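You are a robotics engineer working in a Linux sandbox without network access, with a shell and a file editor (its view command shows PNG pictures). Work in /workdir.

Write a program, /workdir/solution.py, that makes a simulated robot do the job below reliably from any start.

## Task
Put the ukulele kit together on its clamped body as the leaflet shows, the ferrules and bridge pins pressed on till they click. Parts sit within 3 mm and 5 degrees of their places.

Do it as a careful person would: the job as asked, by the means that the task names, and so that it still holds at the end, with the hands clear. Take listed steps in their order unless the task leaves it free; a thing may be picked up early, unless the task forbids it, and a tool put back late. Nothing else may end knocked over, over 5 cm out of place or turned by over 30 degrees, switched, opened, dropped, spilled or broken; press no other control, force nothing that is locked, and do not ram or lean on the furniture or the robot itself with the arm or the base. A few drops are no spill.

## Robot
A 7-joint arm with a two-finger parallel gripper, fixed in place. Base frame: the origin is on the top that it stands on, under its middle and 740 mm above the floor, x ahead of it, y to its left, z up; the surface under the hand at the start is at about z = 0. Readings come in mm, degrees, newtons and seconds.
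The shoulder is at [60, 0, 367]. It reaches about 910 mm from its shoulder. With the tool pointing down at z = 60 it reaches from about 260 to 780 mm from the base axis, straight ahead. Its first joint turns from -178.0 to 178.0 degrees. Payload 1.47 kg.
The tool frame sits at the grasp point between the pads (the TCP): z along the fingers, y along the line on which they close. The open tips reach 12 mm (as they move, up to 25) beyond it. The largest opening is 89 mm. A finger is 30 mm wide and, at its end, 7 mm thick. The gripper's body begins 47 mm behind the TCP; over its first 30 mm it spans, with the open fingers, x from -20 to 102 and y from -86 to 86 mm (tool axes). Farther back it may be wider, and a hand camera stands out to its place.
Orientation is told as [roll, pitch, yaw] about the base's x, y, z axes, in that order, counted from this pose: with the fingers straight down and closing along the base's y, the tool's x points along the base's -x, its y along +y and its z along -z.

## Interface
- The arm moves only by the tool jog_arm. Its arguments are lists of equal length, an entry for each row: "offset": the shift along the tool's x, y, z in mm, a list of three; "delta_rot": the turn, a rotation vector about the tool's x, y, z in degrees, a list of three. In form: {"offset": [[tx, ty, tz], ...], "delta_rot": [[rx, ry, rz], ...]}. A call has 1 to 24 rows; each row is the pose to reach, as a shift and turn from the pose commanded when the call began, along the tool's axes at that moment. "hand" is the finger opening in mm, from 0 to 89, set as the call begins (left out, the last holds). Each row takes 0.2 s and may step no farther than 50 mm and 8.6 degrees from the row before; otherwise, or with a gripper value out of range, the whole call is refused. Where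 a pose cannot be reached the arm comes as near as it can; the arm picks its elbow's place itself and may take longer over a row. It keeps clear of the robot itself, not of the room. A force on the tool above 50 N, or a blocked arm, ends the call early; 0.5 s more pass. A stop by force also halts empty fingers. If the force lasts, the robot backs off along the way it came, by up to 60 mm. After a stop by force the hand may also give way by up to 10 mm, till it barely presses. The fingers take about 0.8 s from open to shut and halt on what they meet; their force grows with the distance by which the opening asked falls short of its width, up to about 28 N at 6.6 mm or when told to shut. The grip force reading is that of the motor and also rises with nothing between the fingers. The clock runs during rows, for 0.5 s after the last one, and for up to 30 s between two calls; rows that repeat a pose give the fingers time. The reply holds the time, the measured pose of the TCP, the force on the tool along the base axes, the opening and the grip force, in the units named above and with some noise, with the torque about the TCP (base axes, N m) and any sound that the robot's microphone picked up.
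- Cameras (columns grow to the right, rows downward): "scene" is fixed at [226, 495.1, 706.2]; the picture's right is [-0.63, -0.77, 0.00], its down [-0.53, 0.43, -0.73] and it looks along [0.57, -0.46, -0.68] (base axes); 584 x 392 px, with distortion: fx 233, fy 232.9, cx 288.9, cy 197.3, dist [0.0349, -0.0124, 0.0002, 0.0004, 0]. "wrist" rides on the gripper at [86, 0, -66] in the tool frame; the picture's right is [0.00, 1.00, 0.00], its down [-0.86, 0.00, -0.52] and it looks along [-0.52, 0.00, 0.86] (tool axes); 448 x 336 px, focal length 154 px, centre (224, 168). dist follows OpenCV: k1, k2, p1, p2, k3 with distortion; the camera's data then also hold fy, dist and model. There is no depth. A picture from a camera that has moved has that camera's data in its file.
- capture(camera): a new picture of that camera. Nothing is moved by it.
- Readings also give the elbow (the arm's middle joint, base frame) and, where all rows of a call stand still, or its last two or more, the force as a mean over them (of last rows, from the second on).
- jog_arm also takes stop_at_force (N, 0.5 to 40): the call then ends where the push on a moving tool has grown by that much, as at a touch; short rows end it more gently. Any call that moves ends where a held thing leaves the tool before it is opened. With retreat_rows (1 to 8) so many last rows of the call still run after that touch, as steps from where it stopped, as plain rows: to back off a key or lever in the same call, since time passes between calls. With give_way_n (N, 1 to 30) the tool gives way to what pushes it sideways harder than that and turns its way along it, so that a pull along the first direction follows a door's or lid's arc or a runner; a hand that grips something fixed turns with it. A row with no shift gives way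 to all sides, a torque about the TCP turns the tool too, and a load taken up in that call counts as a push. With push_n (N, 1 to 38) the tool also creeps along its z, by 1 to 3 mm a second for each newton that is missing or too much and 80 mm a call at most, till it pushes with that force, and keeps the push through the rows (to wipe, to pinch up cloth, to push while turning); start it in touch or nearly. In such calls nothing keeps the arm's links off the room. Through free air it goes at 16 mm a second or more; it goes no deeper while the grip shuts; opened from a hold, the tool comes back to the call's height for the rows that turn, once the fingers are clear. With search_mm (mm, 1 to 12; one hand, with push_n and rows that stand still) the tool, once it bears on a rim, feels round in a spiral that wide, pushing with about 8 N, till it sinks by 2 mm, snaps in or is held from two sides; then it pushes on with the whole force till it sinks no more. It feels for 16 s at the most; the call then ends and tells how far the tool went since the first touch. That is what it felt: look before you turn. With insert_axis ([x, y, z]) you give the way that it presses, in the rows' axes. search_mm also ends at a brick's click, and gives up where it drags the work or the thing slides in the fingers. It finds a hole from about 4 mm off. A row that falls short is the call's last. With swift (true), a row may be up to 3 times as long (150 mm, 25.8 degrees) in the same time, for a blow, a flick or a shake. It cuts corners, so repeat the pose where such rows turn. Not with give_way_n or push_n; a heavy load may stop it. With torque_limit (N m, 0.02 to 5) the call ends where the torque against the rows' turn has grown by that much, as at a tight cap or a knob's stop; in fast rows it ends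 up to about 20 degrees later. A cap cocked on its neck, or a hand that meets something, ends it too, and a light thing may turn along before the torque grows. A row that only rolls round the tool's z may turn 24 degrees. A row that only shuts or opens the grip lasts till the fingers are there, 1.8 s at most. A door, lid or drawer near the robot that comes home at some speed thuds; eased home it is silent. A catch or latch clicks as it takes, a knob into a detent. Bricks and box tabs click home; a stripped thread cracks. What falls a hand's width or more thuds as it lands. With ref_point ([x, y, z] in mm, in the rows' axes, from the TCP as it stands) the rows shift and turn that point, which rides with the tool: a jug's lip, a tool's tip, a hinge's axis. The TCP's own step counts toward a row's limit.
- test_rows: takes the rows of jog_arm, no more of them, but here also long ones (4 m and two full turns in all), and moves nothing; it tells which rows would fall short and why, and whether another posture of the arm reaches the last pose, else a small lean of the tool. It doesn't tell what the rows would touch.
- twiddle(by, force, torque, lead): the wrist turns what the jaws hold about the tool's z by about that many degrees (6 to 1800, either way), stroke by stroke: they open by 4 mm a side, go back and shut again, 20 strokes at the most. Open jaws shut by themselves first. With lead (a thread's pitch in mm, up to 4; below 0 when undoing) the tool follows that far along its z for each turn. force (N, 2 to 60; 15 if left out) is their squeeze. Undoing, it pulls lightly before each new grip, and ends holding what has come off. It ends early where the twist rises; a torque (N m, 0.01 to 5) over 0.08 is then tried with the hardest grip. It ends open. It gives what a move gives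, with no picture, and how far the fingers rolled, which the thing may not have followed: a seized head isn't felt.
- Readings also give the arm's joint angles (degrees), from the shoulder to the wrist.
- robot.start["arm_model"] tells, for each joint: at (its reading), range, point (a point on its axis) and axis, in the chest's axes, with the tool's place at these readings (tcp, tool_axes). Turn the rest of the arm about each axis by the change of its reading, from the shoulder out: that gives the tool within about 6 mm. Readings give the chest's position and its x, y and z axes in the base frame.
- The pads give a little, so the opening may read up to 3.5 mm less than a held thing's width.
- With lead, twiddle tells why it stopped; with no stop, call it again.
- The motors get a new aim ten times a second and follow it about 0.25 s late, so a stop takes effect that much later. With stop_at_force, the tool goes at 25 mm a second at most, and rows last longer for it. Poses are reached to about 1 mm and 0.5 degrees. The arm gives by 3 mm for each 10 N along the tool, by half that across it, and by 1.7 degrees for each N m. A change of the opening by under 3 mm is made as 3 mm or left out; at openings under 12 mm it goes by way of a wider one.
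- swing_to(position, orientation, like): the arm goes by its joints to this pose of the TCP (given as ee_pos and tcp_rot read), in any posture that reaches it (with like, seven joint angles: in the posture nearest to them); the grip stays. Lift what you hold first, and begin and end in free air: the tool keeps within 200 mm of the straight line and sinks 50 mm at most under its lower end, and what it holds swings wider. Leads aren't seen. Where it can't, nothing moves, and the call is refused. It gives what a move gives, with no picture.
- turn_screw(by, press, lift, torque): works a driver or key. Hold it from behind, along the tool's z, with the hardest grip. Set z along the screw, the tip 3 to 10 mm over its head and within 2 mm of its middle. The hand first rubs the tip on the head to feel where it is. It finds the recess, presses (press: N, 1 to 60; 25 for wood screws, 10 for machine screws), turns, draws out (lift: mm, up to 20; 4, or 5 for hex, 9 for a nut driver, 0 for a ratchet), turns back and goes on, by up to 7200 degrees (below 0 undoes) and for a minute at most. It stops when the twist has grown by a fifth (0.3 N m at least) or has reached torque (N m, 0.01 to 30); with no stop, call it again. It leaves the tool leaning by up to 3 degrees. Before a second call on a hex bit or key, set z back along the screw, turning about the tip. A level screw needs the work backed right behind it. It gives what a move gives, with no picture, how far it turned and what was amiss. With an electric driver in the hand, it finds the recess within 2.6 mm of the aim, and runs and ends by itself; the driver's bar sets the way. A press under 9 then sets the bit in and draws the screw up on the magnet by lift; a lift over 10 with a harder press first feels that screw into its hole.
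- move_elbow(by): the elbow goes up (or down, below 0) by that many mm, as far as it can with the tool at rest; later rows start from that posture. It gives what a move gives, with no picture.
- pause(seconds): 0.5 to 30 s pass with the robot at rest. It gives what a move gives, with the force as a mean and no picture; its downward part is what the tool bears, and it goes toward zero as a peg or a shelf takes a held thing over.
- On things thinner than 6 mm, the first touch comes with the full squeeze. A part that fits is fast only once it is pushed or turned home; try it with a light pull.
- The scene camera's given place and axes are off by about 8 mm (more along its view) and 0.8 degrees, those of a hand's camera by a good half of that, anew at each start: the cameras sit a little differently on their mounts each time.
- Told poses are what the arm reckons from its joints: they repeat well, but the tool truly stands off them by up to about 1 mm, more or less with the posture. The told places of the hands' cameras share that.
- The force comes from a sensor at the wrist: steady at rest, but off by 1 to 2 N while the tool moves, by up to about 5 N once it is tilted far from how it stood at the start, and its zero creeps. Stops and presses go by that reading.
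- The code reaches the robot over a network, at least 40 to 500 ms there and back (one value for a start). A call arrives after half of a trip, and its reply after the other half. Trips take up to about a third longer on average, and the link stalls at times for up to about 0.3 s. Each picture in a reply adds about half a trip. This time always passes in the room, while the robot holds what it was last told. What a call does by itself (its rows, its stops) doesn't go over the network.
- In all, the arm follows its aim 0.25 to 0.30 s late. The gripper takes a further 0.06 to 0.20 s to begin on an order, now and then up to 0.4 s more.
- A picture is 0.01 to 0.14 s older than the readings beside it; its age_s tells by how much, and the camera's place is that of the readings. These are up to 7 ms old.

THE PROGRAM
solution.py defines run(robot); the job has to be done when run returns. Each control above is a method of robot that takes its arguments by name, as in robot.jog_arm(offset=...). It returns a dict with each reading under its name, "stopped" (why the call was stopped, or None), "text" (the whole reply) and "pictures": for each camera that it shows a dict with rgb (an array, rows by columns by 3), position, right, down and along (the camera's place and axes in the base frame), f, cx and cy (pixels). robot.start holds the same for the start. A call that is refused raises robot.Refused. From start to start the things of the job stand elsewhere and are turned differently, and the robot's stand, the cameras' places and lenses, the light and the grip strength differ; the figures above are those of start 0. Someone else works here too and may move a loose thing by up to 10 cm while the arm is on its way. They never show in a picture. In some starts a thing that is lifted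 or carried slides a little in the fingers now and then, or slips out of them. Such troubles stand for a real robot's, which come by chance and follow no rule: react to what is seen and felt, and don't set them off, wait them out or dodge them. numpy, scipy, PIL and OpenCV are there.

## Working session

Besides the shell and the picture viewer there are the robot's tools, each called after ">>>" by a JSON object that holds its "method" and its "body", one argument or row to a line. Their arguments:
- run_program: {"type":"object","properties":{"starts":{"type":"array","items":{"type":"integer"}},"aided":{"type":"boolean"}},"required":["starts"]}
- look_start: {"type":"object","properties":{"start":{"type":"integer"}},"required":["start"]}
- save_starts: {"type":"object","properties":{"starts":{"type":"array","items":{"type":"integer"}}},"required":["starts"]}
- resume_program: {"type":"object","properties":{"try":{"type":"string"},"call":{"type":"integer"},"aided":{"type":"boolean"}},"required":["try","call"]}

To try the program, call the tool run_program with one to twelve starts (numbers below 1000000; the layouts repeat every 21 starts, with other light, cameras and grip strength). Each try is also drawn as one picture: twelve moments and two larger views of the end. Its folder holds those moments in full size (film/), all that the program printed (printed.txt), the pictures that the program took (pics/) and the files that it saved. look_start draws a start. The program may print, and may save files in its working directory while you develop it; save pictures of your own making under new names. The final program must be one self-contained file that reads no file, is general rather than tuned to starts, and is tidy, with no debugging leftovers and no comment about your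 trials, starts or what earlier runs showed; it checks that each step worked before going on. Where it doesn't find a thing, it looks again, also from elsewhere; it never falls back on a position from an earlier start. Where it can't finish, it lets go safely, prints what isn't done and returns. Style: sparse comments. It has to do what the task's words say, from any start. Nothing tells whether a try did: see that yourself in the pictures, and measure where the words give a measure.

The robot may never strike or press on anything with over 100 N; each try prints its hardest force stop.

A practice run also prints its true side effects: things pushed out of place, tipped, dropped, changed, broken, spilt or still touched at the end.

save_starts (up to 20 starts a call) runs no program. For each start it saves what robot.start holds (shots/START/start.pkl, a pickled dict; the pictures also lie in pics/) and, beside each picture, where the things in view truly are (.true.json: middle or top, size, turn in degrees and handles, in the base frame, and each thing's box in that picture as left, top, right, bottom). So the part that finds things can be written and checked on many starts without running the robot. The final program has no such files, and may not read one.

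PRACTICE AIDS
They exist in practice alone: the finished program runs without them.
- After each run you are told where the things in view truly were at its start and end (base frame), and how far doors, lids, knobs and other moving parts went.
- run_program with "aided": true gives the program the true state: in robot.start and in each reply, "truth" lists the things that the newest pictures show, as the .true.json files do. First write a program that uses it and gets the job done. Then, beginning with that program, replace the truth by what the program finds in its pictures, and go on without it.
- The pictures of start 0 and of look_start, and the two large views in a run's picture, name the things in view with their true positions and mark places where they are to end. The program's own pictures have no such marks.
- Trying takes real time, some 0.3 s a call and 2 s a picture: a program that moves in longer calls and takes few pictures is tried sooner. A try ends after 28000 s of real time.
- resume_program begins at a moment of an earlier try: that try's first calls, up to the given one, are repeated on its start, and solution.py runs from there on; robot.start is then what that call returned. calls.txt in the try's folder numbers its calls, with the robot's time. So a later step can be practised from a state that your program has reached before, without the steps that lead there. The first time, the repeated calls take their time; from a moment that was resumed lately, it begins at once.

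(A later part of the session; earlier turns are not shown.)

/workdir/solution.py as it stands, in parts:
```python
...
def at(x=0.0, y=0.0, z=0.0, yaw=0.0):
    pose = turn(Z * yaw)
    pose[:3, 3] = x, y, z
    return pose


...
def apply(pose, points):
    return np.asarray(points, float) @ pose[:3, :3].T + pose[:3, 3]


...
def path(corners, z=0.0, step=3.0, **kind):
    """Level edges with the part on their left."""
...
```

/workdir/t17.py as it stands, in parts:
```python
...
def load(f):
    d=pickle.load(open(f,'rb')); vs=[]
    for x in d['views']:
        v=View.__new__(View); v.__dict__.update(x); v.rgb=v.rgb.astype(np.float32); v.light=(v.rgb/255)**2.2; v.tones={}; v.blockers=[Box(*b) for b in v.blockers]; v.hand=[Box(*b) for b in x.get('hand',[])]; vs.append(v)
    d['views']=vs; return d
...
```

View /workdir/v/a.png

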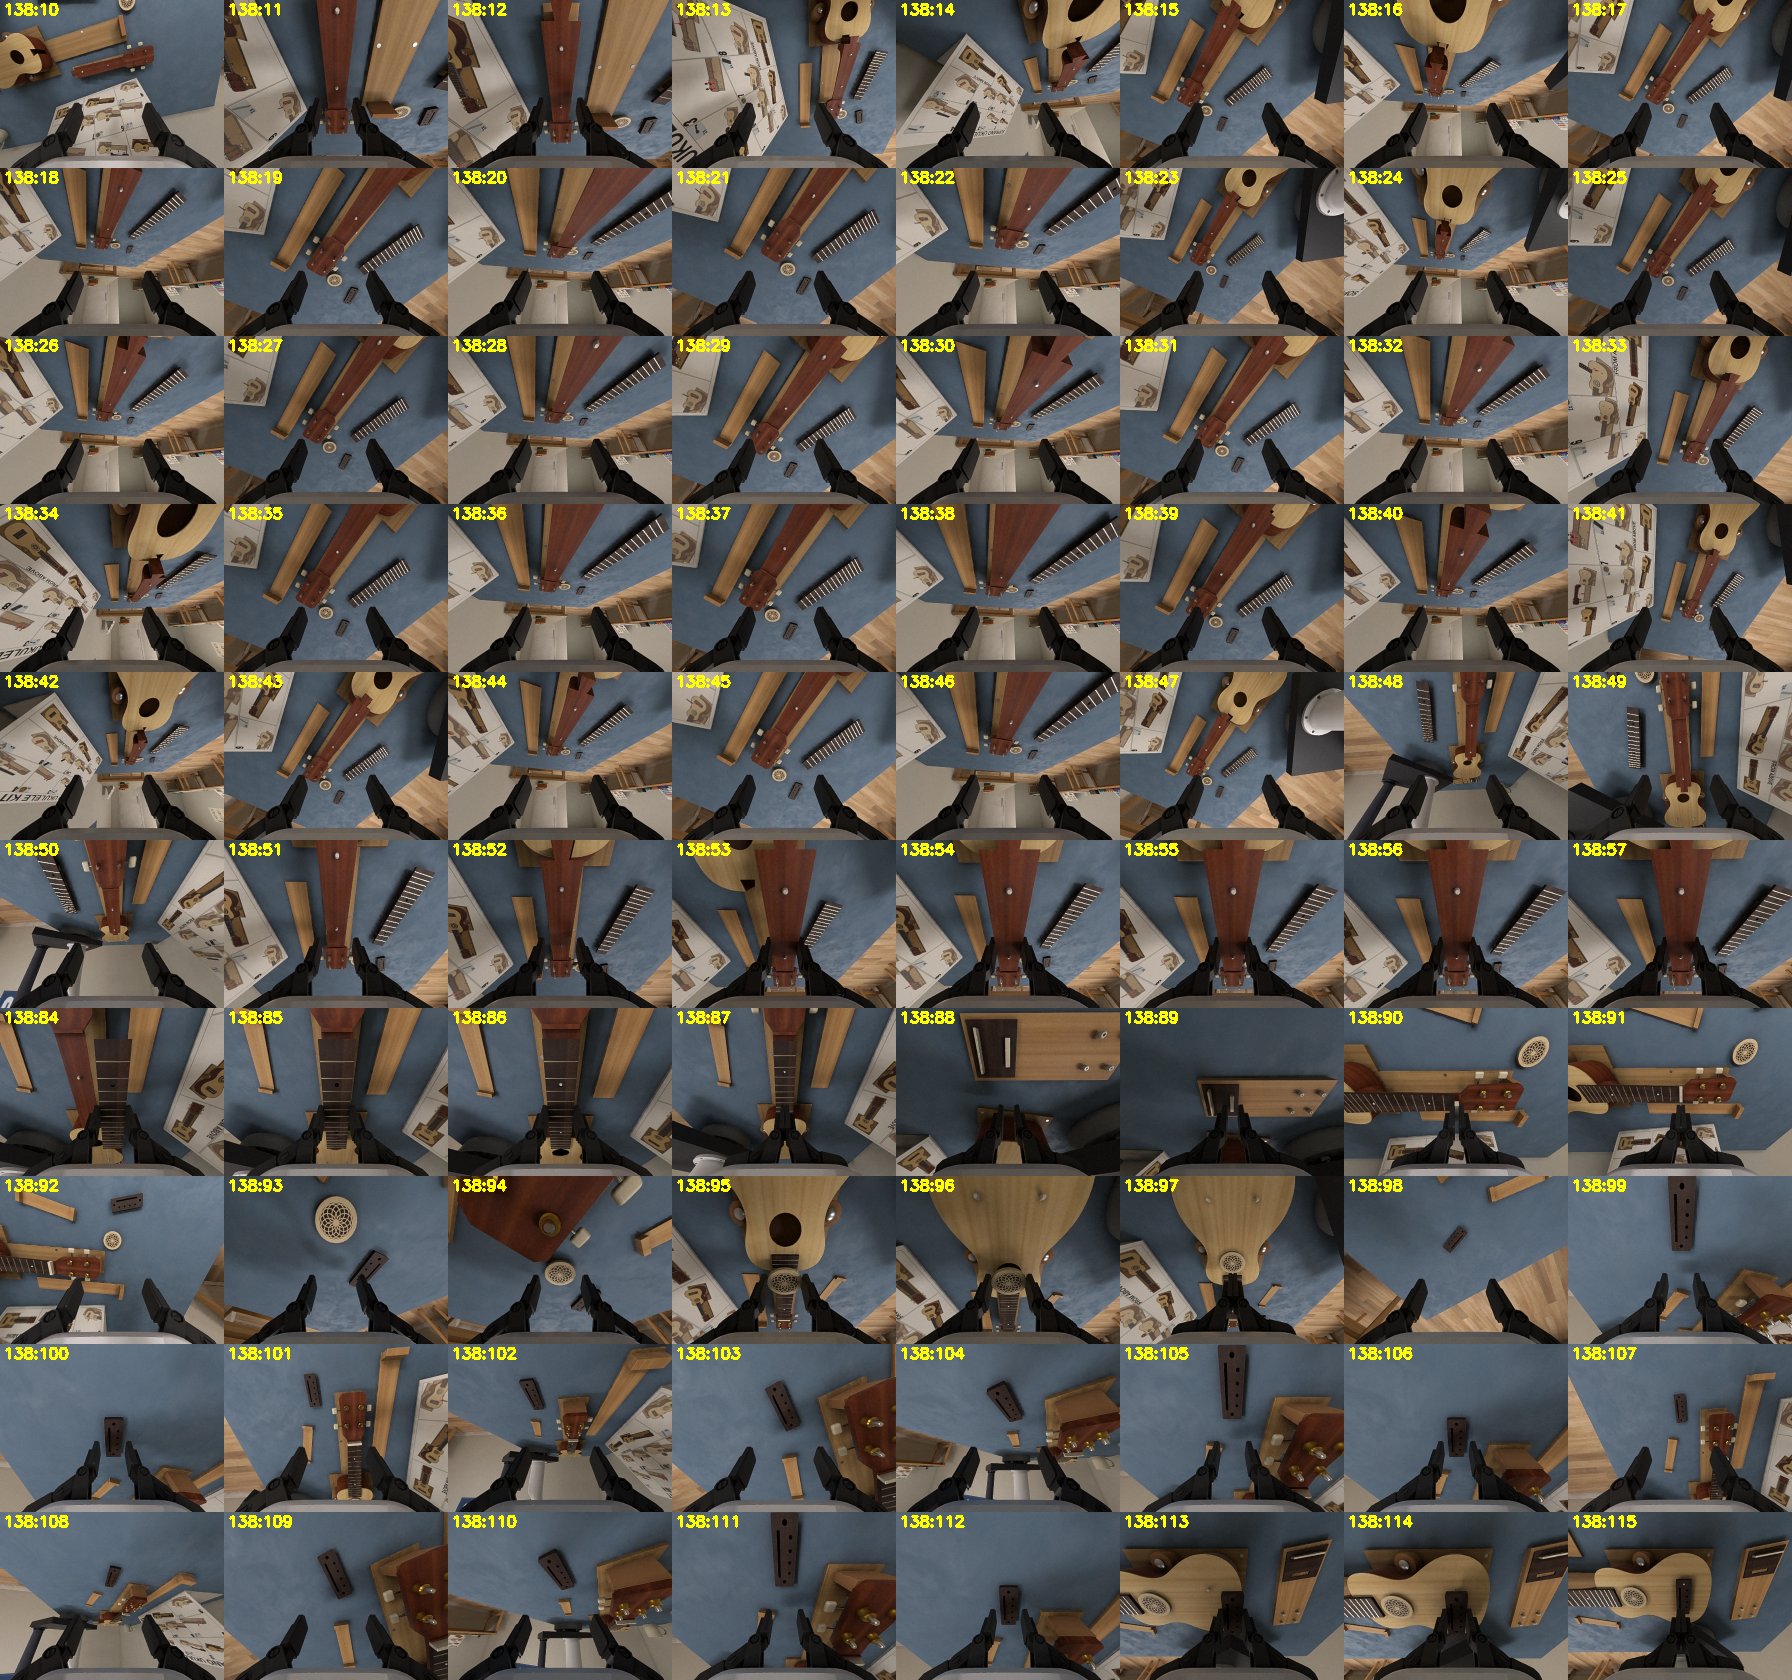

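View /workdir/v/b.png

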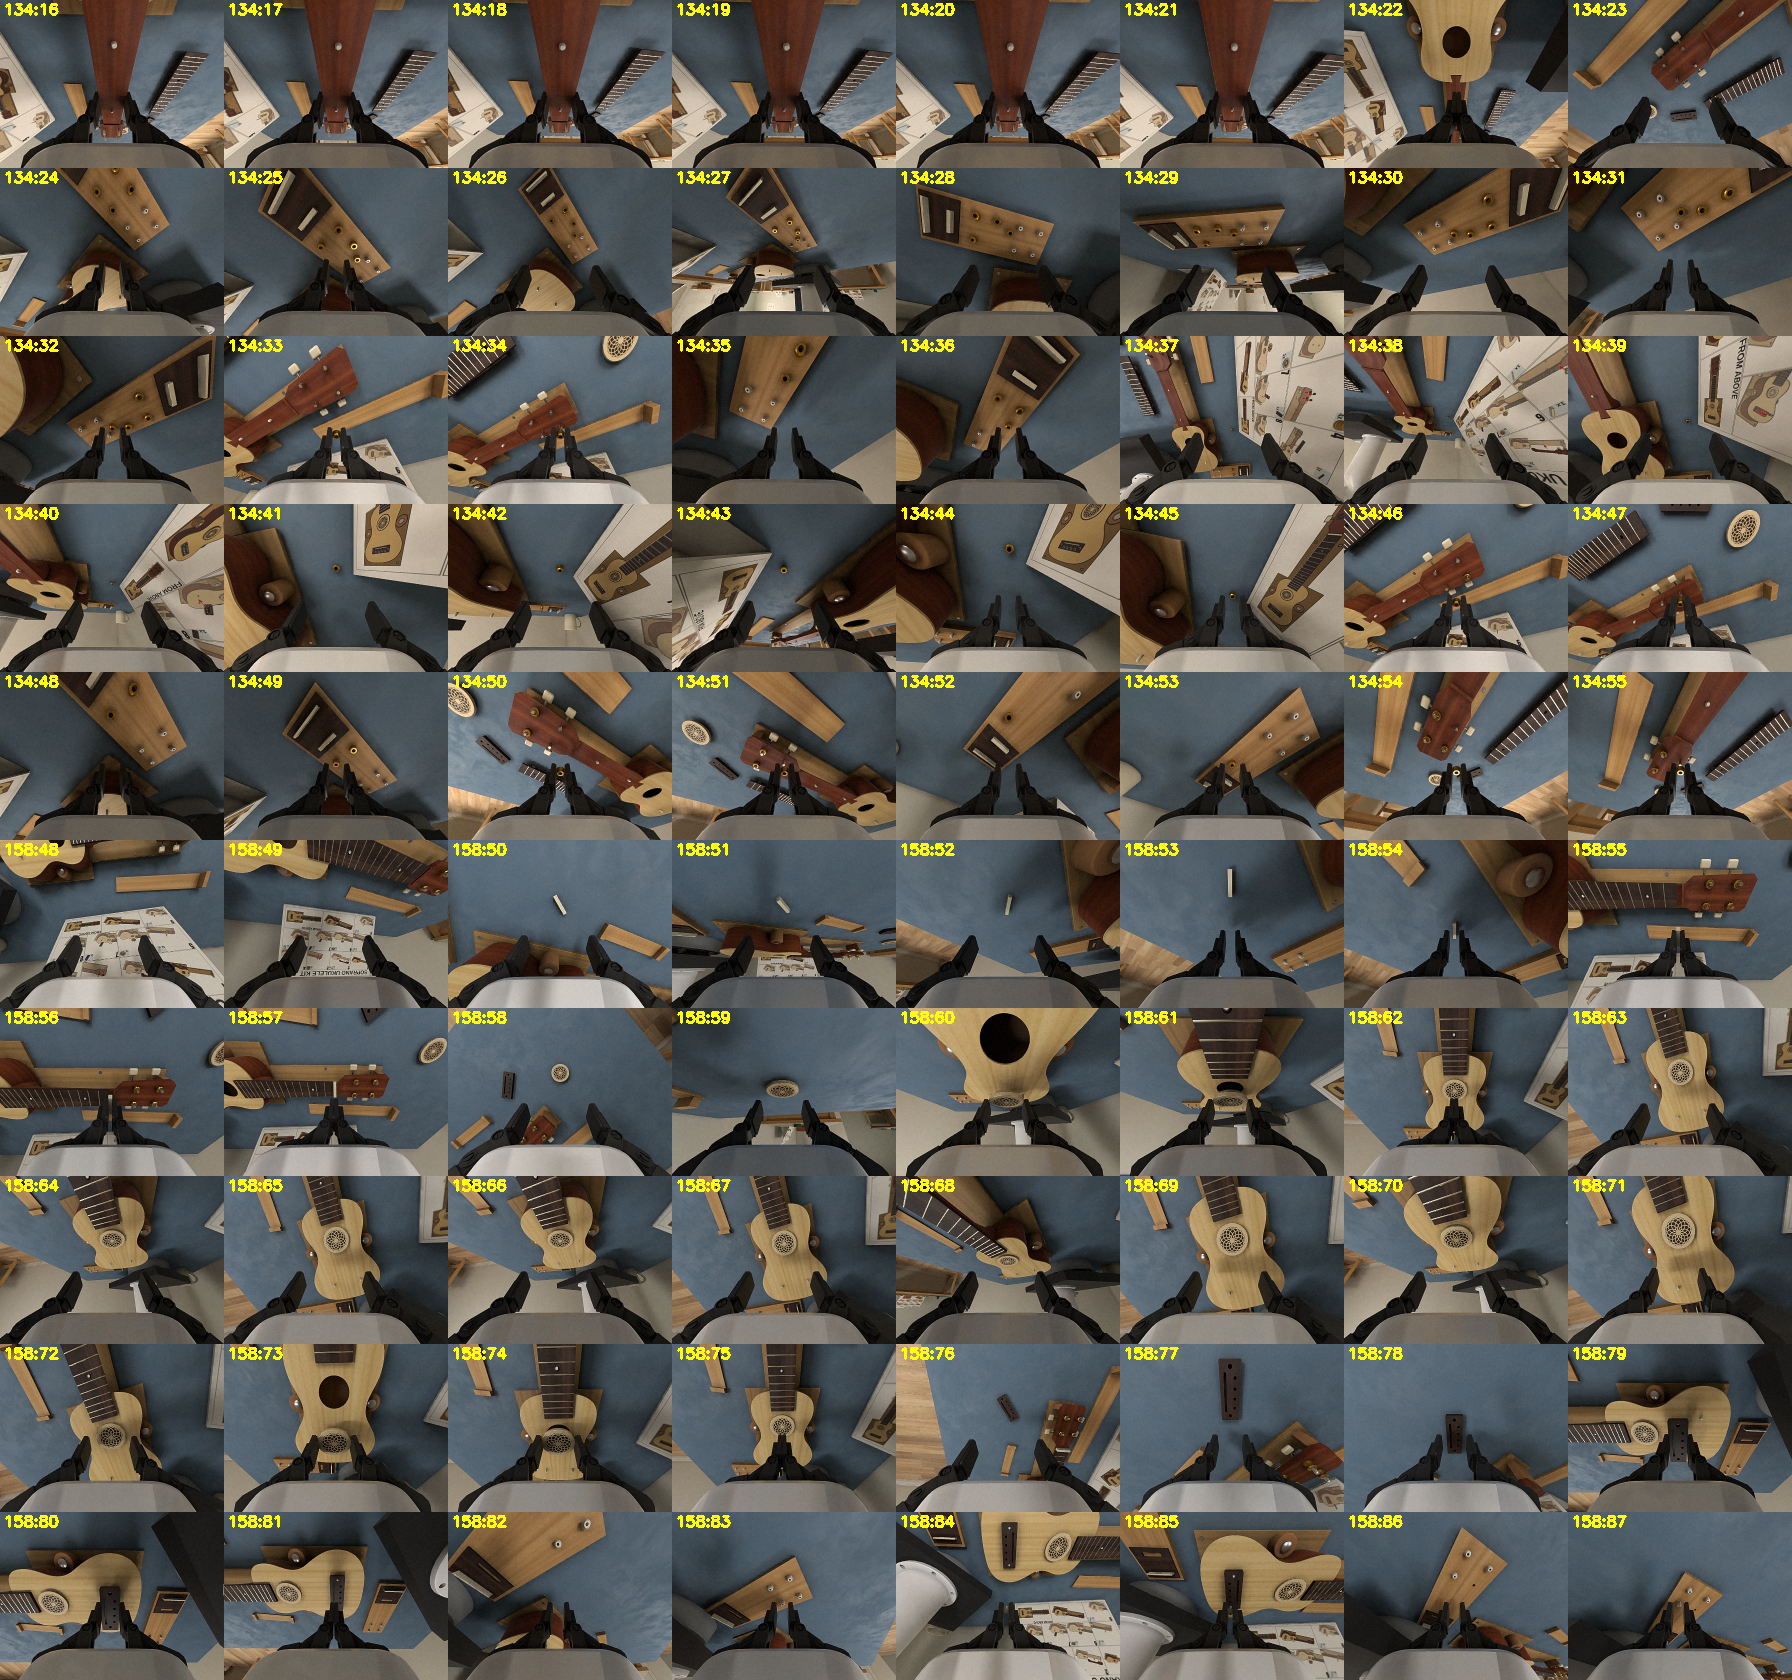

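```bash
cd /workdir && python3 - <<'E'
import glob,os,json,numpy as np
from solution import at, apply
J={125:(303,-93,-135),133:(280,148,-90),134:(280,148,-90),135:(303,-93,-135),136:(303,-93,-135),138:(303,-93,-135),141:(303,-93,-135),143:(232,-164,-135),144:(303,-93,-135),147:(303,-93,-135),149:(280,148,-90),158:(331,-161,135)}
for s,(x,y,yaw) in J.items():
    t=apply(at(x,y,65,yaw),(-130,190,-65)); hits=[]
    fs=sorted(glob.glob(f'runs/048_start{s}/pics/*_wrist.json'),key=lambda f:int(os.path.basename(f).split('_')[0]))
    for k,f in enumerate(fs):
        c=json.load(open(f)); d=np.array(c['along'])-0.25*np.array(c['down']); d/=np.linalg.norm(d)
        if np.linalg.norm(np.array(c['position'])+330*d-t)<15: hits.append(k)
    print(s,'leaflet looks (only taken after a part has left its place):',hits)
E
python3 chk.py; cmp solution.py runs/048_start158/solution.py && echo same; grep -n "open(\|pickle\|truth\|^import\|^from" solution.py
```

```text
125 leaflet looks (only taken after a part has left its place): []
133 leaflet looks (only taken after a part has left its place): []
134 leaflet looks (only taken after a part has left its place): [37, 38]
135 leaflet looks (only taken after a part has left its place): []
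136 leaflet looks (only taken after a part has left its place): []
138 leaflet looks (only taken after a part has left its place): [13, 14]
141 leaflet looks (only taken after a part has left its place): []
143 leaflet looks (only taken after a part has left its place): []
144 leaflet looks (only taken after a part has left its place): []
147 leaflet looks (only taken after a part has left its place): []
149 leaflet looks (only taken after a part has left its place): []
158 leaflet looks (only taken after a part has left its place): [48, 49]
unused []
attrs unread set()
long [] False False False
same
6:import contextlib
7:import functools
8:import itertools
9:import math
10:from collections import defaultdict, namedtuple
12:import cv2
13:import numpy as np
14:from scipy.interpolate import CubicSpline
15:from scipy.ndimage import gaussian_filter1d, map_coordinates
16:from scipy.spatial.transform import Rotation
```

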